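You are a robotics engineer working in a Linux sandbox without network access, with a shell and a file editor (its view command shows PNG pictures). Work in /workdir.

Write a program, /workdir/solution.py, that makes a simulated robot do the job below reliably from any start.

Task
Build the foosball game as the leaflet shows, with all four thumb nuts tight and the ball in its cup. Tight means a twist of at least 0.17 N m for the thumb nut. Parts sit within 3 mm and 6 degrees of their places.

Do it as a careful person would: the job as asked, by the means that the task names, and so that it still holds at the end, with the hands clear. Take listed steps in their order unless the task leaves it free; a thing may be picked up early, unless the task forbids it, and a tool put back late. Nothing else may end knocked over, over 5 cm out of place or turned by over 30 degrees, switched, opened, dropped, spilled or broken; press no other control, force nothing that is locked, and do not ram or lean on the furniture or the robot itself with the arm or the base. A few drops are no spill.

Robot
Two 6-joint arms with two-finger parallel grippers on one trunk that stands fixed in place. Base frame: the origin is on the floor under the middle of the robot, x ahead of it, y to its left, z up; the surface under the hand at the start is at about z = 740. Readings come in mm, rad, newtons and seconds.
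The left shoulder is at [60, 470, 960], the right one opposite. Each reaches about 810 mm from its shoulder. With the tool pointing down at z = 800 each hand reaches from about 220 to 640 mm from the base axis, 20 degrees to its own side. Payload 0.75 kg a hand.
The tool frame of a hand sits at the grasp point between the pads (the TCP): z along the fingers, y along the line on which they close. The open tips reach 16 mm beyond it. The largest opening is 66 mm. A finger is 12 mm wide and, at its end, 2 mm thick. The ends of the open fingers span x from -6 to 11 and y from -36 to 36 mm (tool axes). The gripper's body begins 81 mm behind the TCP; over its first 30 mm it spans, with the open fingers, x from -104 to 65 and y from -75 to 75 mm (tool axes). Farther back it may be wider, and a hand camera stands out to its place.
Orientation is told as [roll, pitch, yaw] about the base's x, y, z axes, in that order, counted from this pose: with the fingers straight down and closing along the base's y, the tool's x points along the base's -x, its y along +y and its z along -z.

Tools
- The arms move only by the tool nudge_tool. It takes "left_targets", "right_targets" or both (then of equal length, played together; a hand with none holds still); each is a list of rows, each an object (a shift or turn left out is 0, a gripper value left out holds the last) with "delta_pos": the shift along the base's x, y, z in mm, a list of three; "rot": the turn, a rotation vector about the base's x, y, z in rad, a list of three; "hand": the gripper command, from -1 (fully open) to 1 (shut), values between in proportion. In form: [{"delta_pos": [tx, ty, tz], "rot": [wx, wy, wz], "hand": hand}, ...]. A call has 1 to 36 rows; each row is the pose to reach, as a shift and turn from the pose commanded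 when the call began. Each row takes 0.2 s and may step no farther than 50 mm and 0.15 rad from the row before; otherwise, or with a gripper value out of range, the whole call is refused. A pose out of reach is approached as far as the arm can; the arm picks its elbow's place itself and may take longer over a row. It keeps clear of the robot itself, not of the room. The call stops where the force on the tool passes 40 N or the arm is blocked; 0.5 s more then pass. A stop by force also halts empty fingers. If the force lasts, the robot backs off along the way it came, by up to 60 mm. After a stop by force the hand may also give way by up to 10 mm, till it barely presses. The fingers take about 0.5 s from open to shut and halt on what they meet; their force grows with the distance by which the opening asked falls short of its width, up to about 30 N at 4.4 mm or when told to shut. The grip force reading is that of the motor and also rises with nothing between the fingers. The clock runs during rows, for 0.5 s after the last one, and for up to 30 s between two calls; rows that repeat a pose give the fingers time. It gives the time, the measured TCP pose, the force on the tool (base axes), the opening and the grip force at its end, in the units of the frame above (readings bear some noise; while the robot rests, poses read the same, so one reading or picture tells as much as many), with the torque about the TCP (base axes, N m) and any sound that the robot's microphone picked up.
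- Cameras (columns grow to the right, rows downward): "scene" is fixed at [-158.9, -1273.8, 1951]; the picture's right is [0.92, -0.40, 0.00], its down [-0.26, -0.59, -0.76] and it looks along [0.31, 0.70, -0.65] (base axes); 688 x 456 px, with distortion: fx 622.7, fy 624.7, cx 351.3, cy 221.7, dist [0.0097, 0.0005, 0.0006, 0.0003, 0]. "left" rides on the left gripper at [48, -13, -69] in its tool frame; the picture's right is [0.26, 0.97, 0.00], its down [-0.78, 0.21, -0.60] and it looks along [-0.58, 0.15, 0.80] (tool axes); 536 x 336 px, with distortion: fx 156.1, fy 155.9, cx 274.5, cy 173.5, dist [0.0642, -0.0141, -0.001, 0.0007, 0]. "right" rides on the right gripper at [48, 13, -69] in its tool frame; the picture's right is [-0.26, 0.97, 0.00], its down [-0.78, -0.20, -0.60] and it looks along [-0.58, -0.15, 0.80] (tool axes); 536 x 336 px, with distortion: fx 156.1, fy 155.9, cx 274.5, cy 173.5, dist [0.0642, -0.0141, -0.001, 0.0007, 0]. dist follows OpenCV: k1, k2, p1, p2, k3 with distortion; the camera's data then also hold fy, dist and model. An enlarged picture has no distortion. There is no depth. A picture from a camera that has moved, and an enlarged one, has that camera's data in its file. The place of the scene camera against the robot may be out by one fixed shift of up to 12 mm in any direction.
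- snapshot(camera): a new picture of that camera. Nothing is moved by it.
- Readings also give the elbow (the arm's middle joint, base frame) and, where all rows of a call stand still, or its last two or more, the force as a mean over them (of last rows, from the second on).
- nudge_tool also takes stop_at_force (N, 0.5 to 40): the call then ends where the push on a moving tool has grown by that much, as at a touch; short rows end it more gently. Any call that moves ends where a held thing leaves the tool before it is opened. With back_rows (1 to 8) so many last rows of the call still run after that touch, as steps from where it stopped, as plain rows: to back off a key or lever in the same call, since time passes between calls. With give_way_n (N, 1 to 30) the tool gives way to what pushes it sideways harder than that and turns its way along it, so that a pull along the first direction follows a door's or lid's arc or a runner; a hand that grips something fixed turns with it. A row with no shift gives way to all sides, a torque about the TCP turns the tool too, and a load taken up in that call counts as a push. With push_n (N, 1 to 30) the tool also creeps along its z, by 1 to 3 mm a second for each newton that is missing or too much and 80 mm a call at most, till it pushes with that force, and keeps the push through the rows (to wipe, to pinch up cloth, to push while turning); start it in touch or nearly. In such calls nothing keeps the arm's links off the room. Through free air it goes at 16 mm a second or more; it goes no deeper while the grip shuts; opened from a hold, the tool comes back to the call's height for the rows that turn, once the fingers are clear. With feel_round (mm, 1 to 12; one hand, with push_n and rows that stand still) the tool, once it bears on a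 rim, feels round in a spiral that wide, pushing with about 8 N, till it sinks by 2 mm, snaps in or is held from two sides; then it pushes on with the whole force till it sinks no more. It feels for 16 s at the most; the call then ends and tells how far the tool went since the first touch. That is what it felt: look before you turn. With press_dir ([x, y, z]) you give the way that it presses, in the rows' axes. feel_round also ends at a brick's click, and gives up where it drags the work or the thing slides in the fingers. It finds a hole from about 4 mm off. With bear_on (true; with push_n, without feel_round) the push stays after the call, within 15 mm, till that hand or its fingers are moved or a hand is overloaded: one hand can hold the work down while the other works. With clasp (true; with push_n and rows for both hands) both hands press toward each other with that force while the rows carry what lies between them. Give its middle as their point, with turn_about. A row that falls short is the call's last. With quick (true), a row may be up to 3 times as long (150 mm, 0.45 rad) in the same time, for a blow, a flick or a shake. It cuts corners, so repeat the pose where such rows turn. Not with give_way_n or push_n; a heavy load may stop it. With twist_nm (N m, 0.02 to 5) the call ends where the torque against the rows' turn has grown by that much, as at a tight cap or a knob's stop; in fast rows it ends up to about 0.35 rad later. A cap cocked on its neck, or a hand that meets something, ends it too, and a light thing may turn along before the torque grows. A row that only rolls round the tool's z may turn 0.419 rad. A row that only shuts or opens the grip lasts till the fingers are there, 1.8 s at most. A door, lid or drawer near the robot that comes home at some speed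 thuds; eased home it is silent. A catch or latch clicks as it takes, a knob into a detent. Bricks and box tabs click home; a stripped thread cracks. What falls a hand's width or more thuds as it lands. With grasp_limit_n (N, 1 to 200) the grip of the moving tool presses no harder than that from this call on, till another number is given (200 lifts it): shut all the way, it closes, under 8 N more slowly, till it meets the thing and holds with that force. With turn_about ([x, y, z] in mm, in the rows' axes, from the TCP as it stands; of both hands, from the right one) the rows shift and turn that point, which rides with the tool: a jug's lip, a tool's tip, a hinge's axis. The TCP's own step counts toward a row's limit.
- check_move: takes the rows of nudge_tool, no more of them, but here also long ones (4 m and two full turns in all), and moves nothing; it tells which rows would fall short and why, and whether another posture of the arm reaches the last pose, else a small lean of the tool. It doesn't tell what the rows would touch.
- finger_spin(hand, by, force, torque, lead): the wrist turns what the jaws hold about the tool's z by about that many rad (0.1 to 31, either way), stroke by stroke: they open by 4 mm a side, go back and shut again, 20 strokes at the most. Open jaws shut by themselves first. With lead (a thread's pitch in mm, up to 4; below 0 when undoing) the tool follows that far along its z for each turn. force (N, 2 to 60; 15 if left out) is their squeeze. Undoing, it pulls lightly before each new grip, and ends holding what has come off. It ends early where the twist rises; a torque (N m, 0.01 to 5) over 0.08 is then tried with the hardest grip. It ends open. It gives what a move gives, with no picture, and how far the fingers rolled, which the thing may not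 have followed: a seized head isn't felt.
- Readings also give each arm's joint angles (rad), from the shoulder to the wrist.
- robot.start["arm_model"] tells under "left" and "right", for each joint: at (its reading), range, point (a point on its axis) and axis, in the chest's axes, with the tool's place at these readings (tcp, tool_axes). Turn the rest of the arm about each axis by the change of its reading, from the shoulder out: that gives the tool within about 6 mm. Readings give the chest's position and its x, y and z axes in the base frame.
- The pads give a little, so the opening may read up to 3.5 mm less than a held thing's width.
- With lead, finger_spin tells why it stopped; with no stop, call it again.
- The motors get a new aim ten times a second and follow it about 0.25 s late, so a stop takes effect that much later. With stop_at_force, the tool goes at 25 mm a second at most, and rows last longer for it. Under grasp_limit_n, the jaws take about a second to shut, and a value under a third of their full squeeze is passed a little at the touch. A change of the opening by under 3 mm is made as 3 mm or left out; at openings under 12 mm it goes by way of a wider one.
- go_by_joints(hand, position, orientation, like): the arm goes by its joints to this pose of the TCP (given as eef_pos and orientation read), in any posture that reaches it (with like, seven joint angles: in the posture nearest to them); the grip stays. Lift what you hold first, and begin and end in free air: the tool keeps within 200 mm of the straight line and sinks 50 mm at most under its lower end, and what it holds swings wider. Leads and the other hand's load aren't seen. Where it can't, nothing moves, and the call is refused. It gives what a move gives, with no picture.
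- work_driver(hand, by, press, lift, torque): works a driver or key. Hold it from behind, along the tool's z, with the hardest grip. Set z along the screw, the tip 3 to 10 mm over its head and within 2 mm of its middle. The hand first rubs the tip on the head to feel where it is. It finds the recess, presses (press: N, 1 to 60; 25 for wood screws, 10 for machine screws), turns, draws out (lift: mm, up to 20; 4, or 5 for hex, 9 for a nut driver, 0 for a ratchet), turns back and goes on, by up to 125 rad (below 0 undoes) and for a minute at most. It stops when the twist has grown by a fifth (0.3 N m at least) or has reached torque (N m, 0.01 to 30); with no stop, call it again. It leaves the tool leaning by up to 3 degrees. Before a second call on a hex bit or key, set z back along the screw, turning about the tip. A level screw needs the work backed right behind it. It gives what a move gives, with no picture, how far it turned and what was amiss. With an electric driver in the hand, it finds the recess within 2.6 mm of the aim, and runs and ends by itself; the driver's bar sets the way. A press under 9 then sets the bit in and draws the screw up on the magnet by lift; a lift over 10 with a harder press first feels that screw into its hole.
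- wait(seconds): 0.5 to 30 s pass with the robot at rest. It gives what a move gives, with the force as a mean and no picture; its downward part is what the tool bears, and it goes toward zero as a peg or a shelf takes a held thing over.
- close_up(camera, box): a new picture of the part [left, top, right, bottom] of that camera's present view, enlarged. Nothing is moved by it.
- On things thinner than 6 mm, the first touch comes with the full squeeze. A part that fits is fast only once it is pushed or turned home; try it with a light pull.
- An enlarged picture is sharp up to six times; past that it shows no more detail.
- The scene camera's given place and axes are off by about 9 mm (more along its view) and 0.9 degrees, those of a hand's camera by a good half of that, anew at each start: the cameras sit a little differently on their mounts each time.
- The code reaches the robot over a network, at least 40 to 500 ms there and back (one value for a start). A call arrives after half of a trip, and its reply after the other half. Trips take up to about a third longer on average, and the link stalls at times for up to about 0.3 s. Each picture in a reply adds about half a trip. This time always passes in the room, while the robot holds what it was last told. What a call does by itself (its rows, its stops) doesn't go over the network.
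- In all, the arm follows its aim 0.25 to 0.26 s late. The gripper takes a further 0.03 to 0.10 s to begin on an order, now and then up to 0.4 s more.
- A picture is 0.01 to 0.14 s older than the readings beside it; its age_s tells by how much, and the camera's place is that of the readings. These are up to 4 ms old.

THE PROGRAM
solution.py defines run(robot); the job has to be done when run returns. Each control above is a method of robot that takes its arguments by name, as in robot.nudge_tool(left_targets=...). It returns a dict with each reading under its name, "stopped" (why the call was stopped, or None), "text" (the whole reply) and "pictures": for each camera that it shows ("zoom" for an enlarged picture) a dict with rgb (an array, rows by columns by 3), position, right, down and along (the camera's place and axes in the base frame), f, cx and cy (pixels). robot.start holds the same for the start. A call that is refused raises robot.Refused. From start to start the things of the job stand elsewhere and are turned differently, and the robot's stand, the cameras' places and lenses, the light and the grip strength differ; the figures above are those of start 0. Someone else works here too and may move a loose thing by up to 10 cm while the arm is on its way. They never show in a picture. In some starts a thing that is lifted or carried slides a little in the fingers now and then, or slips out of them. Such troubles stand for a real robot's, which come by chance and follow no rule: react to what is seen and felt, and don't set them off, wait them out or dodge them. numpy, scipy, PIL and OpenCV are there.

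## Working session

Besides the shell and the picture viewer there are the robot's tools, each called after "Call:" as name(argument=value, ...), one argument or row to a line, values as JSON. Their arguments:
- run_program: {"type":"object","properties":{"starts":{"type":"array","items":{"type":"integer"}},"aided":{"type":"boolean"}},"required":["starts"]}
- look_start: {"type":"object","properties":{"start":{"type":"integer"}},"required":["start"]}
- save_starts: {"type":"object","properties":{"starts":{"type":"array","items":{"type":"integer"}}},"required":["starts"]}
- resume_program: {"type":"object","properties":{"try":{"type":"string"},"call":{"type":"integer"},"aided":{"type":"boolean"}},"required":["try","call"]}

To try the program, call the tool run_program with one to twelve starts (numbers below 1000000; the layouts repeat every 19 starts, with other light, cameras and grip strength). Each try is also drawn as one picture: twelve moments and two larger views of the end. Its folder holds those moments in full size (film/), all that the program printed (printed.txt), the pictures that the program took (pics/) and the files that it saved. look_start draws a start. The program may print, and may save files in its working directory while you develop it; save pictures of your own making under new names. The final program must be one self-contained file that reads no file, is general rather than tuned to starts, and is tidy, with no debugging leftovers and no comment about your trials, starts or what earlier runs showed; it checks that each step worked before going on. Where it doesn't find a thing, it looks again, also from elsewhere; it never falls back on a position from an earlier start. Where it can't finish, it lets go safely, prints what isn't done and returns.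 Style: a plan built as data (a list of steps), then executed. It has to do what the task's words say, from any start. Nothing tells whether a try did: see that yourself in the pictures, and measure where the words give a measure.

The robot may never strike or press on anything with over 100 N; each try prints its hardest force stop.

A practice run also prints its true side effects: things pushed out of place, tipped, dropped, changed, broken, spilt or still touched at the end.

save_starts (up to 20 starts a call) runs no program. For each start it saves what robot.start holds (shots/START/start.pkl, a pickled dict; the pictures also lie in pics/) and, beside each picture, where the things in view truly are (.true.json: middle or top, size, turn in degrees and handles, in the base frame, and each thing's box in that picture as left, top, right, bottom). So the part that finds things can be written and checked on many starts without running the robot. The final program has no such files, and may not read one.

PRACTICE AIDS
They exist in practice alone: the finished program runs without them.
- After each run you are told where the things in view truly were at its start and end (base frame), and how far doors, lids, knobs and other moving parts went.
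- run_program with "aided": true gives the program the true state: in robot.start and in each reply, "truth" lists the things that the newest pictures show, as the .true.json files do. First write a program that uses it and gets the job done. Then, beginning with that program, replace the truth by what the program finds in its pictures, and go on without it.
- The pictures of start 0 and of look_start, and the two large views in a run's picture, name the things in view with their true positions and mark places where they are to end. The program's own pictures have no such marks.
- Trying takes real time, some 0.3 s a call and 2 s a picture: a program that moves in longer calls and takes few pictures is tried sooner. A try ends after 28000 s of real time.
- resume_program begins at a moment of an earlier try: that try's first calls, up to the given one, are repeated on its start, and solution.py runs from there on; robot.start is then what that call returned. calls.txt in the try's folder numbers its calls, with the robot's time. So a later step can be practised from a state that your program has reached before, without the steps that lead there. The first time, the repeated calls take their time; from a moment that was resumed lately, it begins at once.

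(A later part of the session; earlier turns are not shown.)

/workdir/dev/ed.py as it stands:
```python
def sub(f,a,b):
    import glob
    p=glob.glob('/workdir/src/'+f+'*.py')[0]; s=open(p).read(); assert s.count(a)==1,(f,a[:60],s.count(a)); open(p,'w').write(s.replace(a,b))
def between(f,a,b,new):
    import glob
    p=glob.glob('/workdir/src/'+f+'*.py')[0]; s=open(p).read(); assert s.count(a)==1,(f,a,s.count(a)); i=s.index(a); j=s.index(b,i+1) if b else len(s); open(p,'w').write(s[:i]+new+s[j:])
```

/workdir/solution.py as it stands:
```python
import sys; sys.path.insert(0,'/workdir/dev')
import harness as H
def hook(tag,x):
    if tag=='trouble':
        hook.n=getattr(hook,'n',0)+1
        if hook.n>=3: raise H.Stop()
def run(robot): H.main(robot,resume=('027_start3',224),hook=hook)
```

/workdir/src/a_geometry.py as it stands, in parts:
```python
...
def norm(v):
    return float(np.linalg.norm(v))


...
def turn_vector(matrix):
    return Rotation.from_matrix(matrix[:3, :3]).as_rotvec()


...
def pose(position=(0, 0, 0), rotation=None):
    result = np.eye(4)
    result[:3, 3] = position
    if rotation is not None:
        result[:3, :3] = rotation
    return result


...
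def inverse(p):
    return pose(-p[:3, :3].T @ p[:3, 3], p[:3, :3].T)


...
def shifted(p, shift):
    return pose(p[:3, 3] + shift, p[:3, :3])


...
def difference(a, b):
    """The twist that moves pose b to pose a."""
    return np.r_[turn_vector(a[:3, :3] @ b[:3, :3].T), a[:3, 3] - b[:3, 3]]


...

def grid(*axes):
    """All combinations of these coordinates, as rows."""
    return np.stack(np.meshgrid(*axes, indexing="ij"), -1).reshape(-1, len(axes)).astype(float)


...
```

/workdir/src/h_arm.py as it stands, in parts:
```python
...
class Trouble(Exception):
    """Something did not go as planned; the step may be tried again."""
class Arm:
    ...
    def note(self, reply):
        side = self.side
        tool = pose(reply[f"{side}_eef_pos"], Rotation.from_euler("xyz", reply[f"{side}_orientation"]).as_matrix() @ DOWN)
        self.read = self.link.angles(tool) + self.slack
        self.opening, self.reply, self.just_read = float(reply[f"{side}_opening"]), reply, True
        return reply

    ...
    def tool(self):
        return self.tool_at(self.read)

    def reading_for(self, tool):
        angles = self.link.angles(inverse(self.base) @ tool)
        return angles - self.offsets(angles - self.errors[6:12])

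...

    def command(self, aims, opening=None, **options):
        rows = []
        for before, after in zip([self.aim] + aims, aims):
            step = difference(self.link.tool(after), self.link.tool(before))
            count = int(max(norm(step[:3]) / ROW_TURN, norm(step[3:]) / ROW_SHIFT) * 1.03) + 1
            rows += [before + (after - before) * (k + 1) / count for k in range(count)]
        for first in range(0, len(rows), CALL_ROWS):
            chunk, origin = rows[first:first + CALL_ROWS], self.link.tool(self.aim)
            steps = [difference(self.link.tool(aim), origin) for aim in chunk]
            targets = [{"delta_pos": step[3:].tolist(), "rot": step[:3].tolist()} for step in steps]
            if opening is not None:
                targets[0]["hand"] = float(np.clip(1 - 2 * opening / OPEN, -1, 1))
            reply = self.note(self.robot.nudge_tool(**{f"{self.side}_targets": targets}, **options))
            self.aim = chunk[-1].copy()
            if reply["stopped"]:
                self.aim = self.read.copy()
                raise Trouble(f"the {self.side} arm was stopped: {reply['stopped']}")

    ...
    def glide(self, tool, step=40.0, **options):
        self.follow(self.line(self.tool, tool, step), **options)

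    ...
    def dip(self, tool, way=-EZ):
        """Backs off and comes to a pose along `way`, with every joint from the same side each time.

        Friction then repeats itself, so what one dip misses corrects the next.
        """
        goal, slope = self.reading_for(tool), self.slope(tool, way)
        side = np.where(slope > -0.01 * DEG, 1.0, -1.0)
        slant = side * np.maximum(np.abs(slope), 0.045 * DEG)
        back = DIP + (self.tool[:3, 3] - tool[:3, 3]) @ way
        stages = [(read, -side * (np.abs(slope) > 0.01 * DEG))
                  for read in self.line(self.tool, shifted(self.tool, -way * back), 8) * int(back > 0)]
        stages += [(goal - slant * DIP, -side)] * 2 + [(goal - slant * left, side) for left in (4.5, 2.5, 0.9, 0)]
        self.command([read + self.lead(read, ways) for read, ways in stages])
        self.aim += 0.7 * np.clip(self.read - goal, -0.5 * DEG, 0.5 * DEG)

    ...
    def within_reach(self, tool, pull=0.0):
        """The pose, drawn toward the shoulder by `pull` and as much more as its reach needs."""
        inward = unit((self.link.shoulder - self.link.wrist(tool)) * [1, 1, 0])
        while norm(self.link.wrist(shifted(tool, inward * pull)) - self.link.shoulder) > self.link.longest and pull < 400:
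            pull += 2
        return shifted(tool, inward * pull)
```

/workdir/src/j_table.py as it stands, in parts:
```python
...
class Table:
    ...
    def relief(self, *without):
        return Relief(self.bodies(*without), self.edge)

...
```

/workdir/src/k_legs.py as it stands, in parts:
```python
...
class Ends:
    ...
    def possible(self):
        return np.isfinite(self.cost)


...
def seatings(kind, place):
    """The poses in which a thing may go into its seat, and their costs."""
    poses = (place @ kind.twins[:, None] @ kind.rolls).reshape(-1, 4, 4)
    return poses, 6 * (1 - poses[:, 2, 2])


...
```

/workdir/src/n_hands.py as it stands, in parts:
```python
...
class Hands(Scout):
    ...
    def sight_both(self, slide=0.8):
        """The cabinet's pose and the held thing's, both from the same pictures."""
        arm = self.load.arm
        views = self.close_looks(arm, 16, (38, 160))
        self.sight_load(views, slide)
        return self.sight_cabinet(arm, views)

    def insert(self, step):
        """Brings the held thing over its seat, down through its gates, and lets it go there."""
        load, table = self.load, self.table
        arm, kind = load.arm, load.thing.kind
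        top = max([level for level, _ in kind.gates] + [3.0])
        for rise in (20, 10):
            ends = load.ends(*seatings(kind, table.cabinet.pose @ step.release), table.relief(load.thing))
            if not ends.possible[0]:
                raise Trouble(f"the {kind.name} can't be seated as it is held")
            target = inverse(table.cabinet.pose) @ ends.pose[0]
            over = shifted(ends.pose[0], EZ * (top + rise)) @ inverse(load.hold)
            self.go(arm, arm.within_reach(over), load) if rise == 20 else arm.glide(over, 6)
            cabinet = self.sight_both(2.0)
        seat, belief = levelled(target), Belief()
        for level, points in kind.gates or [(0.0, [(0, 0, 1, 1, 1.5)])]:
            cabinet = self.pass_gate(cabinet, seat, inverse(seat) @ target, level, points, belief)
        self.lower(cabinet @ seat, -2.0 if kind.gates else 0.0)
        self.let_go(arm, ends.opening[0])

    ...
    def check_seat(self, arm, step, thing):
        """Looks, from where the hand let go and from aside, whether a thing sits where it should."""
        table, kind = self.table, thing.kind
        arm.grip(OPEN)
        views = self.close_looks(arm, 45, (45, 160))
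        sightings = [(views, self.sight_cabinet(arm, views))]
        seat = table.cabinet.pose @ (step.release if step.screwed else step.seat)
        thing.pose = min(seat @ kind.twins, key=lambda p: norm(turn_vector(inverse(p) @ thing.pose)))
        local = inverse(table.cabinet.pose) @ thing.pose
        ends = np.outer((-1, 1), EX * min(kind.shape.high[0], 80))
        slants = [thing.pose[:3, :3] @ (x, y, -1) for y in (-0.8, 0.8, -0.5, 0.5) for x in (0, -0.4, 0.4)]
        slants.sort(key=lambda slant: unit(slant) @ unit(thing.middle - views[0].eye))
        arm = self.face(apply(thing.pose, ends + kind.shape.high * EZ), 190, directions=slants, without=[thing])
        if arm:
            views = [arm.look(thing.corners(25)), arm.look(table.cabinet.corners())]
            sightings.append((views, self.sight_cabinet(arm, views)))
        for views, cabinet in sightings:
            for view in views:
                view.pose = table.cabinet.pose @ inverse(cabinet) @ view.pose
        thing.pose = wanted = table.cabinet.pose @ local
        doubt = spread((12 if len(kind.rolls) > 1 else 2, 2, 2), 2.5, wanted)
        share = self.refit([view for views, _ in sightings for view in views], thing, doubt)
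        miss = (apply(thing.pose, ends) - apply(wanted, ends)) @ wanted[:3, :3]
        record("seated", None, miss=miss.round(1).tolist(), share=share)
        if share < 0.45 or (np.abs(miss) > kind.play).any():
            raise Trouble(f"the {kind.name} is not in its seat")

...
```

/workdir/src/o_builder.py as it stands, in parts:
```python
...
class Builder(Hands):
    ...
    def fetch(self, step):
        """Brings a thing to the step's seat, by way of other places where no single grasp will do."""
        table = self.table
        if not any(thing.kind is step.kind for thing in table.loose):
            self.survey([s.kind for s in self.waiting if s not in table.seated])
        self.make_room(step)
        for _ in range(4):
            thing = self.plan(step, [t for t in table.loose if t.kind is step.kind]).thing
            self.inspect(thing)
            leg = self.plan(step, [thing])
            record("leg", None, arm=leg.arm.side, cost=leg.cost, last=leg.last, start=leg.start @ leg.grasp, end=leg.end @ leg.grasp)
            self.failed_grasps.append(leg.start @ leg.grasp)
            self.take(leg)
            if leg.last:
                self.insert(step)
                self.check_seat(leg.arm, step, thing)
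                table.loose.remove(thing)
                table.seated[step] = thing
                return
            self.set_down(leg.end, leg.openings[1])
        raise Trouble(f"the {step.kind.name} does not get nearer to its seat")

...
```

Call:
resume_program(
  try="027_start3",
  call=224,
)

```text
start 3: the program ran to its end; ended at 623 s after 161 calls; force stops 0; side effects: mg cabinet is still touched; mg rail0 is still touched; picture: runs/031_start3/film.png
truly, at the start (base frame, mm): foosball cabinet middle [470.0, -64.0, 791.0], turned 7.0 degrees; red keeper rod middle [404.0, 370.0, 787.0], turned -72.0 degrees; blue forward rod middle [464.0, 334.0, 787.0], turned 108.0 degrees; red forward rod middle [436.0, 270.0, 787.0], turned -72.0 degrees; blue keeper rod middle [496.0, 234.0, 787.0], turned 108.0 degrees; side rail middle [450.0, -243.0, 762.0], turned 0.0 degrees; goal middle [302.0, -342.0, 773.0], turned -11.0 degrees; red score bar middle [492.0, -373.0, 760.0], turned 0.0 degrees; side rail middle [450.0, -287.0, 762.0], turned 0.0 degrees; goal middle [423.0, -465.0, 768.0], turned 71.0 degrees; blue score bar middle [547.0, -424.0, 760.0], turned 174.0 degrees; yellow ball middle [585.0, -370.0, 758.0], turned -90.0 degrees; thumb nut middle [316.0, -454.0, 748.0], turned 141.0 degrees; thumb nut middle [452.0, -345.0, 756.0], turned 71.0 degrees; thumb nut middle [384.0, -370.0, 756.0], turned 3.0 degrees; thumb nut middle [411.0, -331.0, 756.0], turned 180.0 degrees
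truly, at the end (base frame, mm): foosball cabinet middle [390.0, -38.0, 791.0], turned -4.0 degrees; red keeper rod middle [287.0, -40.0, 803.0], turned -4.0 degrees; blue forward rod middle [359.0, 6.0, 803.0], turned 176.0 degrees; red forward rod middle [423.0, -55.0, 803.0], turned -4.0 degrees; blue keeper rod middle [500.0, -11.0, 803.0], turned 176.0 degrees; side rail middle [385.0, -94.0, 832.0], turned 51.0 degrees; goal middle [240.0, -13.0, 789.0], turned 176.0 degrees; red score bar middle [492.0, -373.0, 760.0], turned 0.0 degrees; side rail middle [450.0, -287.0, 762.0], turned 0.0 degrees; goal middle [542.0, -35.0, 789.0], turned -4.0 degrees; blue score bar middle [547.0, -424.0, 760.0], turned 174.0 degrees; yellow ball middle [585.0, -370.0, 758.0], turned -90.0 degrees; thumb nut middle [316.0, -454.0, 748.0], turned 141.0 degrees; thumb nut middle [452.0, -345.0, 756.0], turned 71.0 degrees; thumb nut middle [384.0, -370.0, 756.0], turned 3.0 degrees; thumb nut middle [411.0, -331.0, 756.0], turned 180.0 degrees
^^^^^^^^^^^^^^^^^^^^^^^^^^^^^^^^^^^^^^^^^^^^^^^^^^^^^^^^^^^^^^
  File "/workdir/src/h_arm.py", line 202, in dip
    self.command([read + self.lead(read, ways) for read, ways in stages])
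    ~~~~~~~~~~~~^^^^^^^^^^^^^^^^^^^^^^^^^^^^^^^^^^^^^^^^^^^^^^^^^^^^^^^^^
  File "/workdir/src/h_arm.py", line 152, in command
    reply = self.note(self.robot.nudge_tool(**{f"{self.side}_targets": targets}, **options))
                      ~~~~~~~~~~~~~~~~~~~~~^^^^^^^^^^^^^^^^^^^^^^^^^^^^^^^^^^^^^^^^^^^^^^^^
  File "/workdir/dev/harness.py", line 19, in call
    s.n+=1; r=getattr(s.r,name)(**k); s.t=r.get('time_s',s.t)
              ~~~~~~~~~~~~~~~~~^^^^^
           ~~~~~~~~~~~~^^
Refused: row 1 steps farther than a row can; nothing moved

calls 385 t 622 cpu 35
```

```bash
cd /workdir; cut -c1-200 runs/031_start3/log.txt | grep -v ' cabinet share=0.[789]' | tail -90
```

```text
c224 t0 CHECKPOINT done=2 cpu=0
c227 t394 #0 red forward rod share=0.75 count=154.26 at=(463.0,280.3,795.4|19 t0)
c227 t394 #1 blue forward rod share=0.82 count=178.14 at=(446.6,329.8,795.1|-161 t1)
c227 t394 #2 red keeper rod share=0.82 count=130.04 at=(430.3,378.5,794.5|18 t7)
c227 t394 #3 inspect kept=0.77 quality=0.77 at=(430.3,378.5,794.5|18 t6)
c227 t394 leg arm=left cost=0.070 last=True start=(409.1,370.4,802.4|18 t7) end=(291.5,-45.4,821.7|88 t0)
c230 t399 #4 red keeper rod share=0.73 count=190.18 at=(428.5,377.9,794.8|18 t9)
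c232 t403 close in miss=[-1.43  0.49  1.74]
c234 t405 shut opening=6.50 miss=[ 0.06 -0.23  0.19 -0.06 -0.85  0.72]
c237 t407 #5 red keeper rod share=0.66 count=159.50 at=(428.9,378.2,822.7|19 t7)
c240 t412 #6 red keeper rod share=0.64 count=145.80 at=(290.3,-20.8,848.8|88 t2)
c243 t414 #8 red keeper rod share=0.65 count=147.60 at=(293.3,-24.4,837.4|88 t0)
c245 t418 dip aim=[0. 0. 0.] tried=[ 0.81  0.44 -0.  ] height=-0.98
c246 t419 peck height=-2.85 offset=[ 0.83 -0.58 -0.  ]
c248 t419 #10 red keeper rod share=0.63 count=145.66 at=(292.9,-23.3,823.1|88 t0)
c248 t419 seen height=-1.70 offset=[ 0.56 -0.28  0.  ]
c258 t431 #14 red keeper rod share=0.69 count=507.38 at=(290.8,-25.3,814.0|88 t10)
c258 t431 seated miss=[[-0.8, 0.2, -0.1], [-0.8, -0.3, 0.6]] share=0.69
c258 t431 CHECKPOINT done=3 cpu=10
c260 t439 #15 blue keeper rod share=0.79 count=139.22 at=(480.2,230.6,795.9|-161 t6)
c260 t439 #16 blue forward rod share=0.74 count=208.44 at=(447.0,329.9,795.8|-161 t4)
c260 t439 #17 red forward rod share=0.73 count=183.46 at=(463.8,279.5,795.5|18 t8)
c260 t439 #18 inspect kept=0.71 quality=0.75 at=(463.9,279.4,795.4|18 t7)
c260 t439 leg arm=left cost=0.67 last=True start=(453.9,277.3,802.8|-163 t12) end=(428.5,-38.7,820.9|-94 t17)
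c263 t444 #19 red forward rod share=0.70 count=308.10 at=(463.3,281.5,796.1|18 t7)
c265 t448 close in miss=[-0.29  0.26 -1.28]
c267 t451 shut opening=6.50 miss=[-0.18  0.12 -0.16 -1.6  -0.09 -1.49]
c270 t453 #20 red forward rod share=0.73 count=240.76 at=(461.4,282.7,821.9|18 t10)
c273 t458 #21 red forward rod share=0.72 count=237.10 at=(426.3,-32.1,845.2|88 t0)
c276 t460 #23 red forward rod share=0.73 count=239.22 at=(428.7,-27.4,833.3|88 t0)
c277 t463 dip aim=[0. 0. 0.] tried=[-1.49  1.1  -0.  ] height=2.84
c278 t464 peck height=-3.96 offset=[-0.07  1.11 -0.  ]
c280 t464 #25 red forward rod share=0.74 count=237.56 at=(429.6,-26.3,820.3|88 t1)
c280 t464 seen height=-3.64 offset=[-0.2   1.27  0.  ]
c290 t475 #29 red forward rod share=0.67 count=546.42 at=(430.6,-27.1,814.9|88 t8)
c290 t475 seated miss=[[-0.6, 0.7, 0.9], [-0.6, 0.5, 1.4]] share=0.67
c290 t475 CHECKPOINT done=4 cpu=17
c292 t482 #30 blue forward rod share=0.74 count=155.96 at=(445.1,331.5,795.2|-161 t4)
c292 t482 #31 inspect kept=0.71 quality=0.71 at=(445.2,331.5,795.5|-161 t4)
c292 t482 leg arm=left cost=0.11 last=True start=(460.8,337.4,803.2|-161 t4) end=(361.8,-7.7,821.7|-92 t0)
c295 t486 #32 blue forward rod share=0.72 count=280.76 at=(446.1,332.0,796.5|-162 t4)
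c297 t490 close in miss=[-0.8  -0.89 -0.6 ]
c299 t492 shut opening=7.10 miss=[-0.08  0.01 -0.39  0.5   0.42 -0.6 ]
c302 t494 #33 blue forward rod share=0.79 count=133.98 at=(445.3,333.4,821.9|-162 t4)
c305 t499 #34 blue forward rod share=0.77 count=126.32 at=(359.5,-24.3,841.9|-92 t1)
c308 t500 #36 blue forward rod share=0.76 count=127.88 at=(360.4,-23.7,834.3|-92 t0)
c309 t503 dip aim=[0. 0. 0.] tried=[ 1.71 -1.21  0.  ] height=4.02
c310 t505 dip aim=[0. 0. 0.] tried=[-0.18 -0.13 -0.  ] height=1.71
c311 t507 peck height=-2.78 offset=[-0.21  0.27 -0.  ]
c313 t507 #38 blue forward rod share=0.76 count=126.26 at=(361.1,-24.0,822.1|-92 t0)
c313 t507 seen height=-2.53 offset=[-0.11  0.4  -0.  ]
c323 t518 #42 blue forward rod share=0.68 count=650.20 at=(361.6,-24.8,814.5|-92 t4)
c323 t518 seated miss=[[0.2, 0.3, 0.8], [0.2, 0.2, 0.7]] share=0.68
c323 t518 CHECKPOINT done=5 cpu=23
c325 t526 #43 blue keeper rod share=0.83 count=134.54 at=(478.3,232.1,795.9|-161 t10)
c325 t526 #44 inspect kept=0.76 quality=0.73 at=(478.3,232.2,796.2|-161 t8)
c325 t526 leg arm=left cost=1.13 last=True start=(519.5,247.4,803.0|-163 t13) end=(500.9,14.8,820.9|-94 t17)
c328 t530 #45 blue keeper rod share=0.79 count=198.04 at=(479.4,233.6,797.6|-161 t10)
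c330 t533 close in miss=[-0.42  1.87  0.32]
c331 t535 close in miss=[-0.53  0.21  0.17]
c333 t538 shut opening=6.50 miss=[-0.13 -0.02  0.26  0.82  0.2   1.11]
c336 t539 #46 blue keeper rod share=0.74 count=158.88 at=(478.5,233.2,824.1|-161 t8)
c339 t544 #47 blue keeper rod share=0.76 count=124.02 at=(498.9,-31.3,844.5|-92 t17)
c342 t546 #49 blue keeper rod share=0.78 count=124.14 at=(498.9,-29.2,834.7|-92 t15)
c344 t550 dip aim=[0. 0. 0.] tried=[ 1.06 -1.36 -0.  ] height=0.87
c345 t552 dip aim=[0. 0. 0.] tried=[ 1.79 -0.73 -0.  ] height=3.00
c346 t554 peck height=-4.06 offset=[1.24 0.1  0.  ]
c348 t554 #51 blue keeper rod share=0.76 count=124.14 at=(500.5,-28.9,819.8|-92 t15)
c348 t554 seen height=-4.02 offset=[ 0.97  0.12 -0.  ]
c358 t564 #55 blue keeper rod share=0.53 count=497.14 at=(501.1,-29.9,814.7|-92 t1)
c358 t564 seated miss=[[1.6, 0.3, 0.3], [1.6, -1.1, 1.8]] share=0.53
c358 t564 CHECKPOINT done=6 cpu=30
c361 t577 #56 rail share=0.98 count=218.00 at=(459.9,-283.6,754.9|1 t1)
c361 t577 #57 rail share=0.89 count=216.00 at=(459.7,-239.7,755.0|1 t0)
c361 t577 #58 inspect kept=0.90 quality=0
c361 t577 leg arm=right cost=0.16 last=True start=(439.0,-239.8,770.0|1 t0) end=(373.3,-103.2,837.0|-2 t0)
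c364 t581 #59 rail share=0.83 count=287.00 at=(458.6,-240.3,753.6|0 t0)
c366 t585 close in miss=[0.95 1.53 0.17]
c368 t587 shut opening=16.70 miss=[-0.15  0.01 -0.16  0.38 -1.24 -0.96]
c371 t589 #60 rail share=0.77 count=171.00 at=(460.2,-240.9,782.2|1 t1)
c374 t596 #61 rail share=0.77 count=231.00 at=(393.1,-101.9,866.3|178 t3)
c378 t606 #63 rail share=0.71 count=253.00 at=(396.9,-85.1,855.1|54 t0)
c380 t612 dip aim=[0. 0. 0.] tried=[-33.55  -1.34   3.03] height=0.21
c382 t620 dip aim=[0. 0. 0.] tried=[-25.68  13.96   2.18] height=-13.33
c384 t622 dip aim=[0. 0. 0.] tried=[ 0.87 16.87  0.92] height=-16.38
```

```bash
cd /workdir; cat > /tmp/e.py <<'E'
import sys; sys.path.insert(0,'/workdir/dev')
from ed import *
sub('a_','''def grid(*axes):''','''def turns_from(poses, p):
    """By what angle each of some poses is turned against a pose."""
    return np.arccos(np.clip(((poses[..., :3, :3] * p[:3, :3]).sum((-1, -2)) - 1) / 2, -1, 1))


def grid(*axes):''')
between('h_','    def command(','        for first in range(0','''    def rows(self, before, after):
        """Aims from one to another, in steps that are short enough for a row each."""
        step = difference(self.link.tool(after), self.link.tool(before))
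        count = math.ceil(max(norm(step[:3]) / ROW_TURN, norm(step[3:]) / ROW_SHIFT))
        if count <= 1:
            return [after]
        marks = np.linspace(before, after, count + 1)
        return [row for pair in zip(marks, marks[1:]) for row in self.rows(*pair)]

    def nudge(self, targets, **options):
        try:
            return self.note(self.robot.nudge_tool(**{f"{self.side}_targets": targets}, **options))
        except self.robot.Refused as refusal:
            raise Trouble(f"a move of the {self.side} arm was refused: {refusal}") from refusal

    def command(self, aims, opening=None, **options):
        rows = [row for pair in zip([self.aim] + aims, aims) for row in self.rows(*pair)]
''')
sub('h_','''            reply = self.note(self.robot.nudge_tool(**{f"{self.side}_targets": targets}, **options))
            self.aim = chunk''','''            reply = self.nudge(targets, **options)
            self.aim = chunk''')
sub('h_','''        reply = self.note(self.robot.nudge_tool(**{f"{self.side}_targets": targets}, **options))
        self.aim = self.read.copy() if''','''        reply = self.nudge(targets, **options)
        self.aim = self.read.copy() if''')
sub('h_','''        goal, slope = self.reading_for(tool), self.slope(tool, way)
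''','''        if norm(tool[:3, 3] - self.tool[:3, 3]) > 40 or turns_from(tool, self.tool) > 20 * DEG:
            raise Trouble(f"the {self.side} hand is not near its aim")
        goal, slope = self.reading_for(tool), self.slope(tool, way)
''')
between('n_','    def insert(','        seat, belief =','''    def insert(self, step, end):
        """Brings the held thing over its seat, turned about like `end`, down through its gates, and lets it go."""
        load, table = self.load, self.table
        arm, kind = load.arm, load.thing.kind
        top = max([level for level, _ in kind.gates] + [3.0])
        for rise, freedom in ((20, math.pi), (10, 35 * DEG)):
            poses, costs = seatings(kind, table.cabinet.pose @ step.release)
            turns = turns_from(poses, end)
            ends = load.ends(poses, np.where(turns <= freedom, costs + turns, np.inf), table.relief(load.thing))
            if not ends.possible[0]:
                raise Trouble(f"the {kind.name} can't be seated as it is held")
            end, target = ends.pose[0], inverse(table.cabinet.pose) @ ends.pose[0]
            over = shifted(end, EZ * (top + rise)) @ inverse(load.hold)
            self.go(arm, arm.within_reach(over), load) if rise == 20 else arm.glide(over, 6)
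            cabinet = self.sight_both(2.0)
''')
sub('o_','self.insert(step)','self.insert(step, leg.end)')
sub('n_','''min(seat @ kind.twins, key=lambda p: norm(turn_vector(inverse(p) @ thing.pose)))''','''min(seat @ kind.twins, key=lambda twin: turns_from(twin, thing.pose))''')
E
python3 /tmp/e.py; sed -i "s/'027_start3',224/'031_start3',358/" solution.py
```

```text
(no output)
```

Call:
resume_program(
  try="031_start3",
  call=358,
)

```text
start 3: the program ran to its end; ended at 1113 s after 362 calls; force stops 0; side effects: none; picture: runs/032_start3/film.png
truly, at the start (base frame, mm): foosball cabinet middle [470.0, -64.0, 791.0], turned 7.0 degrees; red keeper rod middle [404.0, 370.0, 787.0], turned -72.0 degrees; blue forward rod middle [464.0, 334.0, 787.0], turned 108.0 degrees; red forward rod middle [436.0, 270.0, 787.0], turned -72.0 degrees; blue keeper rod middle [496.0, 234.0, 787.0], turned 108.0 degrees; side rail middle [450.0, -243.0, 762.0], turned 0.0 degrees; goal middle [302.0, -342.0, 773.0], turned -11.0 degrees; red score bar middle [492.0, -373.0, 760.0], turned 0.0 degrees; side rail middle [450.0, -287.0, 762.0], turned 0.0 degrees; goal middle [423.0, -465.0, 768.0], turned 71.0 degrees; blue score bar middle [547.0, -424.0, 760.0], turned 174.0 degrees; yellow ball middle [585.0, -370.0, 758.0], turned -90.0 degrees; thumb nut middle [316.0, -454.0, 748.0], turned 141.0 degrees; thumb nut middle [452.0, -345.0, 756.0], turned 71.0 degrees; thumb nut middle [384.0, -370.0, 756.0], turned 3.0 degrees; thumb nut middle [411.0, -331.0, 756.0], turned 180.0 degrees
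truly, at the end (base frame, mm): foosball cabinet middle [390.0, -40.0, 791.0], turned 0.0 degrees; red keeper rod middle [287.0, -51.0, 803.0], turned 0.0 degrees; blue forward rod middle [353.0, -5.0, 803.0], turned 180.0 degrees; red forward rod middle [426.0, -50.0, 803.0], turned -1.0 degrees; blue keeper rod middle [497.0, -7.0, 803.0], turned 180.0 degrees; side rail middle [389.0, -106.0, 828.0], turned 180.0 degrees; goal middle [238.0, -26.0, 789.0], turned 180.0 degrees; red score bar middle [492.0, -373.0, 760.0], turned 0.0 degrees; side rail middle [390.0, 52.0, 828.0], turned -1.0 degrees; goal middle [541.0, -27.0, 789.0], turned 0.0 degrees; blue score bar middle [547.0, -424.0, 760.0], turned 174.0 degrees; yellow ball middle [585.0, -370.0, 758.0], turned -90.0 degrees; thumb nut middle [320.0, -105.0, 842.0], turned -155.0 degrees; thumb nut middle [452.0, -345.0, 756.0], turned 71.0 degrees; thumb nut middle [460.0, -106.0, 842.0], turned -101.0 degrees; thumb nut middle [411.0, -331.0, 756.0], turned 180.0 degrees
nut at the red end, plain side: no hand can bring the thumb nut to its seat
nut at the red end, plain side: no hand can bring the thumb nut to its seat
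nut at the red end, plain side: no hand can bring the thumb nut to its seat
stopped
calls 720 t 1112 cpu 44
```

```bash
cd /workdir; cut -c1-170 runs/032_start3/log.txt | grep -v ' cabinet share=0.[789]' | sed 's/at=//; s/count=[0-9.]* //' | head -190
```

```text
c358 t0 CHECKPOINT done=6 cpu=0
c361 t577 #0 rail share=0.98 (460.1,-283.8,755.1|1 t1)
c361 t577 #1 rail share=0.89 (459.8,-239.8,755.1|1 t0)
c361 t577 #2 inspect kept=0.90 quality=0
c361 t577 leg arm=right cost=0.16 last=True start=(480.6,-239.6,770.1|-179 t0) end=(373.3,-103.2,837.0|-2 t0)
c364 t582 #3 rail share=0.98 (462.1,-239.8,754.3|-179 t0)
c366 t585 close in miss=[-1.32 -0.12 -0.15]
c368 t587 shut opening=16.70 miss=[ 0.17 -0.11 -0.43  0.35  0.39 -0.51]
c371 t589 #4 rail share=0.99 (461.0,-240.2,782.2|-180 t0)
c374 t596 #5 rail share=0.68 (397.2,-104.7,869.5|-2 t1)
c377 t598 #7 rail share=0.76 (394.5,-106.4,852.7|-1 t0)
c378 t600 dip aim=[0. 0. 0.] tried=[ 0.14 -0.97  0.  ] height=2.79
c379 t602 dip aim=[0. 0. 0.] tried=[-0.24 -0.7   0.  ] height=2.26
c380 t604 dip aim=[0. 0. 0.] tried=[-0.12 -0.31 -0.01] height=2.13
c381 t606 dip aim=[0. 0. 0.] tried=[-0.22 -0.37  0.  ] height=2.09
c382 t608 peck height=1.36 offset=[0.75 1.16 0.  ]
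c384 t608 #9 rail share=0.79 (394.7,-104.4,844.1|-2 t3)
c384 t608 seen height=3.18 offset=[1.03 1.08 0.  ]
c385 t610 dip aim=[0.16 0.18 0.  ] tried=[ 0.53  0.16 -0.  ] height=2.68
c386 t612 peck height=1.69 offset=[ 1.32  1.32 -0.  ]
c388 t612 #11 rail share=0.78 (395.1,-104.1,843.6|-2 t2)
c388 t612 seen height=3.35 offset=[ 1.42  1.29 -0.  ]
c389 t615 dip aim=[-0.12  0.32 -0.  ] tried=[ 0.86 -0.02 -0.  ] height=2.79
c390 t617 dip aim=[-0.12  0.32 -0.  ] tried=[ 0.16 -0.01 -0.  ] height=2.49
c391 t619 dip aim=[-0.12  0.32 -0.  ] tried=[-0.46  0.02  0.  ] height=2.33
c392 t621 dip aim=[-0.12  0.32 -0.  ] tried=[-0.79  0.33  0.  ] height=2.04
c393 t622 peck height=1.13 offset=[0.07 1.86 0.  ]
c395 t622 #13 rail share=0.77 (393.5,-103.4,843.5|-2 t2)
c395 t622 seen height=3.68 offset=[-0.09  1.9  -0.  ]
c396 t625 dip aim=[ 0.3  -0.07  0.  ] tried=[ 0.33  0.07 -0.  ] height=3.39
c397 t626 peck height=1.52 offset=[1.68 1.9  0.  ]
c399 t626 #15 rail share=0.79 (395.4,-103.6,843.6|-2 t3)
c399 t626 seen height=4.42 offset=[1.74 1.83 0.  ]
c400 t629 dip aim=[0.11 1.05 0.  ] tried=[1.4  0.96 0.  ] height=2.34
c401 t631 dip aim=[0.11 1.05 0.  ] tried=[-0.87  1.61  0.  ] height=2.34
c402 t633 dip aim=[0.11 1.05 0.  ] tried=[-0.34  1.25  0.  ] height=2.30
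c403 t635 dip aim=[0.11 1.05 0.  ] tried=[0.59 1.08 0.01] height=2.63
c404 t637 peck height=1.85 offset=[1.33 2.54 0.01]
c406 t637 #17 rail share=0.75 (395.0,-102.5,843.8|-2 t4)
c406 t637 seen height=5.29 offset=[1.34 2.74 0.  ]
c407 t640 dip aim=[ 0.26 -0.74  0.  ] tried=[ 1.51 -0.36 -0.  ] height=4.35
c408 t642 dip aim=[ 0.26 -0.74  0.  ] tried=[ 0.16 -0.61  0.  ] height=3.64
c409 t643 peck height=2.81 offset=[1.16 0.91 0.  ]
c411 t643 #19 rail share=0.70 (394.3,-104.3,844.0|-2 t2)
c411 t643 seen height=2.84 offset=[0.78 0.75 0.  ]
c412 t646 dip aim=[-0.26  1.12 -0.  ] tried=[-0.74  1.35 -0.  ] height=2.22
c413 t648 dip aim=[-0.26  1.12 -0.  ] tried=[-1.1   0.13 -0.01] height=1.37
c414 t650 dip aim=[-0.26  1.12 -0.  ] tried=[-0.56  1.44  0.  ] height=1.46
c415 t652 dip aim=[-0.26  1.12 -0.  ] tried=[-0.53  0.78 -0.  ] height=1.50
c416 t654 peck height=1.48 offset=[0.27 2.73 0.  ]
c418 t654 #21 rail share=0.73 (394.0,-102.1,843.8|-2 t3)
c418 t654 seen height=4.56 offset=[ 0.05  2.96 -0.  ]
c419 t656 dip aim=[ 1.48 -0.32 -0.  ] tried=[ 2.33 -0.22 -0.01] height=2.61
c420 t658 dip aim=[ 1.48 -0.32 -0.  ] tried=[ 2.26 -0.19 -0.  ] height=3.74
c421 t661 dip aim=[ 1.48 -0.32 -0.  ] tried=[1.49 0.29 0.  ] height=3.98
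c422 t663 dip aim=[ 1.48 -0.32 -0.  ] tried=[ 2.42 -0.68 -0.01] height=1.68
c423 t664 peck height=-3.80 offset=[ 2.68  0.07 -0.  ]
c425 t664 #23 rail share=0.76 (395.5,-105.6,838.5|-2 t2)
c425 t664 seen height=-2.65 offset=[ 2.07 -0.19 -0.  ]
c436 t676 #27 rail share=0.81 (392.7,-106.1,822.8|-2 t1)
c436 t676 seated miss=[[-1.3, -0.7, 0.7], [-1.3, -0.8, 0.8]] share=0.81
c436 t676 CHECKPOINT done=7 cpu=9
c438 t681 #28 thumb nut share=0.70 (463.1,-350.8,743.7|-98 t45)
c438 t681 #29 thumb nut share=0.73 (423.5,-339.6,749.9|-83 t65)
c438 t681 #30 rail share=0.97 (460.4,-283.7,754.7|1 t1)
c438 t681 #31 inspect kept=0.96 quality=0
c438 t681 leg arm=right cost=1.33 last=True start=(437.3,-284.2,768.4|0 t18) end=(376.1,53.3,835.8|-2 t18)
c441 t685 #32 rail share=0.94 (459.5,-284.5,752.9|0 t1)
c443 t689 close in miss=[-0.14  0.59 -0.33]
c445 t691 shut opening=16.70 miss=[ 0.08  0.13  0.17  0.21  0.19 -0.53]
c448 t693 #33 rail share=0.82 (460.6,-284.2,780.9|0 t1)
c451 t697 #34 rail share=0.71 (398.3,54.1,865.5|-2 t0)
c454 t699 #36 rail share=0.66 (398.9,51.5,853.5|-2 t0)
c456 t702 dip aim=[0. 0. 0.] tried=[ 0.16 -0.76  0.  ] height=-0.65
c457 t704 dip aim=[0. 0. 0.] tried=[ 0.14  0.38 -0.  ] height=4.05
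c458 t706 dip aim=[0. 0. 0.] tried=[-0.83  0.79  0.  ] height=2.74
c459 t708 dip aim=[0. 0. 0.] tried=[ 0.79 -0.43  0.  ] height=2.62
c460 t710 peck height=-4.20 offset=[ 0.54 -0.29  0.  ]
c462 t710 #38 rail share=0.65 (398.6,52.2,838.5|-2 t1)
c462 t710 seen height=-3.84 offset=[ 0.65 -0.34  0.01]
c474 t728 #42 rail share=0.80 (398.6,53.4,822.9|-1 t1)
c474 t728 seated miss=[[-1.2, -0.1, 1.2], [-1.2, 0.7, 0.5]] share=0.80
c474 t728 CHECKPOINT done=8 cpu=14
c477 t738 #43 thumb nut share=0.77 (330.0,-450.1,742.6|-2 t8)
c477 t738 #44 inspect kept=0.85 quality=0
c477 t738 leg arm=right cost=0.34 last=True start=(329.6,-450.0,761.2|-92 t8) end=(322.4,-102.7,858.4|-2 t0)
c479 t742 #45 thumb nut share=0.87 (328.7,-453.7,740.5|-92 t1)
c481 t745 close in miss=[ 0.72 -1.19 -1.35]
c483 t748 shut opening=22.60 miss=[-0.05 -0.14  0.    0.2  -0.54 -1.07]
c486 t749 #46 thumb nut share=0.96 (328.4,-453.2,766.4|-92 t1)
c489 t754 #47 thumb nut share=0.80 (323.9,-102.1,863.0|-1 t0)
c492 t755 #49 thumb nut share=0.81 (324.4,-104.4,853.2|-2 t0)
c493 t758 dip aim=[0. 0. 0.] tried=[ 1.3  -1.09 -0.  ] height=2.63
c494 t760 dip aim=[0. 0. 0.] tried=[ 0.12  0.09 -0.  ] height=1.97
c495 t761 peck height=-2.44 offset=[ 0.44 -0.4  -0.  ]
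c497 t761 #51 thumb nut share=0.78 (324.4,-103.7,841.0|-2 t1)
c497 t761 seen height=-2.54 offset=[ 0.52 -0.32 -0.01]
c507 t771 #55 thumb nut share=0.70 (322.8,-104.1,840.0|-2 t1)
c507 t771 seated miss=[[0.1, -0.7, -0.2], [0.1, -0.6, 0.1]] share=0.70
c510 t775 #57 thumb nut share=0.84 (324.3,-103.6,841.2|-2 t0)
c514 t783 nut height=6.69 miss=[-0.28  0.02 -0.1  -0.42  0.01 -0.68] opening=21.10
c515 t786 stroke stopped=None angle=2.79 moment=[-0.05, 0.38, 0.0]
c520 t792 #59 thumb nut share=0.80 (324.6,-103.5,840.4|-2 t0)
c521 t793 nut height=6.07 miss=[-0.16 -0.14  0.28  0.97 -0.01  0.27] opening=21.40
c522 t797 stroke stopped=None angle=2.78 moment=[-0.3, 0.31, 0.06]
c527 t802 #61 thumb nut share=0.79 (324.9,-106.0,839.3|-1 t0)
c530 t808 nut height=5.02 miss=[-0.08  0.04 -0.18 -0.22 -0.49 -0.07] opening=21.70
c531 t811 stroke stopped=None angle=2.79 moment=[-0.03, 0.02, 0.06]
c536 t817 #63 thumb nut share=0.81 (324.8,-105.5,838.5|-1 t0)
c538 t820 nut height=4.06 miss=[-0.1  -0.03 -0.3   0.09 -0.35 -1.31] opening=21.70
c539 t824 stroke stopped=None angle=2.79 moment=[0.06, -0.09, 0.02]
c544 t829 #65 thumb nut share=0.73 (324.3,-106.2,837.7|-1 t0)
c548 t837 nut height=2.89 miss=[ 0.07 -0.12  0.    0.98 -0.1   0.14] opening=21.70
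c549 t841 stroke stopped=None angle=2.79 moment=[-0.28, 0.12, 0.13]
c554 t846 #67 thumb nut share=0.78 (324.5,-105.6,836.9|-1 t0)
c556 t850 nut height=2.40 miss=[-0.03  0.03 -0.11  0.37 -0.35 -1.14] opening=22.00
c557 t854 stroke stopped=None angle=2.78 moment=[-0.21, 0.29, 0.0]
c562 t859 #69 thumb nut share=0.75 (324.4,-105.6,836.0|-1 t0)
c564 t863 nut height=1.55 miss=[ 0.22 -0.41 -0.42 -0.23 -0.59 -0.4 ] opening=21.70
c565 t867 reply stopped=stopped in row 14 (right hand): the torque grew by the amount asked; the commanded pose is now the measured one sound=None
c565 t867 stroke stopped=stopped in row 14 (right hand): the torque grew by the amount asked; the commanded pose is now the measured one angle=2.35 moment=[0.29, -0.17, -
c570 t872 #71 thumb nut share=0.76 (324.6,-106.6,835.2|-1 t0)
c574 t879 nut height=0.41 miss=[-0.2  -0.36  1.63  1.69  0.47  1.35] opening=22.30
c575 t880 wring twist=0.36 lag=0.26 opening=22.60
c576 t881 wring twist=0.28 lag=0.23 opening=22.00
c579 t885 CHECKPOINT done=9 cpu=22
c581 t890 #72 thumb nut share=0.29 (459.1,-351.2,757.2|-96 t41)
c581 t890 #73 thumb nut share=0.22 (420.6,-344.7,766.2|-88 t74)
c581 t890 #74 thumb nut share=0.83 (399.8,-365.6,747.8|44 t21)
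c581 t890 #75 inspect kept=0.86 quality=0
c581 t890 leg arm=right cost=0.58 last=True start=(392.4,-370.3,768.2|28 t12) end=(463.6,-108.8,862.2|-61 t9)
c584 t900 #76 thumb nut share=0.83 (397.0,-368.2,747.4|28 t5)
c586 t903 close in miss=[ 0.57  0.92 -0.06]
c588 t906 shut opening=21.40 miss=[-0.03  0.12 -0.02  0.98  0.45  0.07]
c591 t907 #77 thumb nut share=0.95 (395.9,-367.9,774.8|29 t1)
c595 t917 #78 thumb nut share=0.89 (463.4,-108.8,864.4|-61 t0)
c598 t919 #80 thumb nut share=0.91 (463.6,-110.3,852.9|-61 t0)
c599 t922 dip aim=[0. 0. 0.] tried=[-1.63 -0.4   0.  ] height=2.22
c600 t924 dip aim=[0. 0. 0.] tried=[-0.61 -0.65  0.  ] height=2.05
c601 t926 dip aim=[0. 0. 0.] tried=[0.14 0.21 0.  ] height=3.06
c602 t927 peck height=0.89 offset=[-0.76  0.96  0.  ]
c604 t927 #82 thumb nut share=0.92 (464.3,-108.4,844.3|-61 t1)
c604 t927 seen height=1.27 offset=[-0.77  0.63  0.  ]
c605 t930 dip aim=[-0.05 -0.21 -0.  ] tried=[ 0.13 -0.42 -0.  ] height=2.74
c606 t932 peck height=-1.74 offset=[ 0.99  0.31 -0.  ]
c608 t932 #84 thumb nut share=0.92 (464.4,-110.2,841.4|-61 t1)
c608 t932 seen height=-1.73 offset=[ 1.25  0.46 -0.  ]
c618 t942 #88 thumb nut share=0.79 (463.8,-109.2,840.1|-61 t0)
c618 t942 seated miss=[[0.1, 0.2, 0.1], [0.1, 0.2, 0.2]] share=0.79
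c621 t948 #90 thumb nut share=0.82 (465.2,-109.7,841.2|-1 t0)
c625 t956 nut height=7.19 miss=[ 0.17  0.09 -0.35  0.27  0.15  0.18] opening=22.00
c626 t959 stroke stopped=None angle=2.79 moment=[0.01, -0.07, 0.06]
c631 t964 #92 thumb nut share=0.73 (465.1,-109.7,840.4|-1 t0)
c634 t970 nut height=5.46 miss=[-0.16  0.2   0.33  0.11 -0.13 -0.81] opening=21.40
c635 t974 stroke stopped=None angle=2.80 moment=[0.01, -0.05, 0.09]
c640 t979 #94 thumb nut share=0.72 (464.2,-110.6,839.4|-1 t0)
c642 t983 nut height=4.59 miss=[-0.16  0.01 -0.56  0.47 -0.19 -0.14] opening=21.40
c643 t986 stroke stopped=None angle=2.79 moment=[-0.11, 0.26, 0.0]
c648 t992 #96 thumb nut share=0.73 (464.2,-110.5,838.5|-1 t0)
c651 t997 nut height=3.54 miss=[-0.19  0.06  0.13  0.1  -0.69 -0.63] opening=21.40
c652 t1001 stroke stopped=None angle=2.80 moment=[-0.21, 0.28, 0.04]
c657 t1006 #98 thumb nut share=0.70 (463.8,-111.0,837.3|-1 t0)
c659 t1010 nut height=2.61 miss=[-0.06  0.06  0.21  0.4  -0.1  -1.11] opening=21.70
c660 t1014 stroke stopped=None angle=2.80 moment=[-0.27, -0.03, 0.05]
c665 t1019 #100 thumb nut share=0.70 (463.9,-110.7,836.9|-1 t0)
c667 t1023 nut height=1.81 miss=[ 0.08  0.02 -0.52  0.7   0.29 -0.21] opening=21.40
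c668 t1027 stroke stopped=None angle=2.78 moment=[-0.32, -0.02, 0.06]
c673 t1032 #102 thumb nut share=0.71 (464.2,-110.3,835.7|-1 t1)
c676 t1038 nut height=0.95 miss=[-0.03  0.03 -0.46 -0.07 -0.3  -0.81] opening=21.70
c677 t1042 reply stopped=stopped in row 14 (right hand): the torque grew by the amount asked; the commanded pose is now the measured one sound=None
c677 t1042 stroke stopped=stopped in row 14 (right hand): the torque grew by the amount asked; the commanded pose is now the measured one angle=1.95 moment=[-0.16, 0.05, 
c682 t1046 #104 thumb nut share=0.75 (464.2,-110.3,835.3|-1 t0)
c686 t1054 nut height=0.54 miss=[-0.55 -0.84  1.96  3.76  0.25  8.12] opening=21.40
c687 t1055 wring twist=0.26 lag=0.18 opening=21.10
c688 t1056 wring twist=0.33 lag=0.22 opening=21.10
c689 t1057 wring twist=0.27 lag=0.20 opening=21.10
c692 t1060 CHECKPOINT done=10 cpu=32
c692 t1060 trouble text=no hand can bring the thumb nut to its seat
c703 t1086 close in miss=[-2.93  1.69  2.03]
c704 t1088 close in miss=[-1.97  1.86  2.73]
c705 t1090 close in miss=[-0.5   1.61  1.94]
c707 t1093 pin opening=5.30
c711 t1098 pull pin=3 whole=(8,13) gone=[-0.72  9.61 -0.31] opening=5.30 to=(395.4,-21.7,740.0|-1 t0)
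c715 t1103 trouble text=no hand can bring the thumb nut to its seat
c720 t1113 trouble text=no hand can bring the thumb nut to its seat
```

```bash
cd /workdir; sed -n '675,692p' runs/032_start3/calls.txt | cut -c1-420; ls runs/032_start3; python3 dev/show.py 032 5,7,9,10,17,23 0.75
```

```text
675 1036.7 s nudge_tool
676 1037.7 s nudge_tool
677 1041.5 s nudge_tool
678 1042.3 s nudge_tool
679 1043.5 s nudge_tool
680 1046.5 s nudge_tool
681 1046.7 s close_up
682 1046.9 s close_up
683 1049.2 s nudge_tool
684 1051.1 s nudge_tool
685 1052.9 s nudge_tool
686 1053.9 s nudge_tool
687 1054.9 s nudge_tool
688 1056.0 s nudge_tool
689 1057.0 s nudge_tool
690 1057.8 s nudge_tool
691 1058.8 s nudge_tool
692 1060.3 s nudge_tool
calls.txt
ck358.pkl
ck436.pkl
ck474.pkl
ck579.pkl
ck692.pkl
film
film.png
log.txt
pics
printed.txt
rec
solution.py
```

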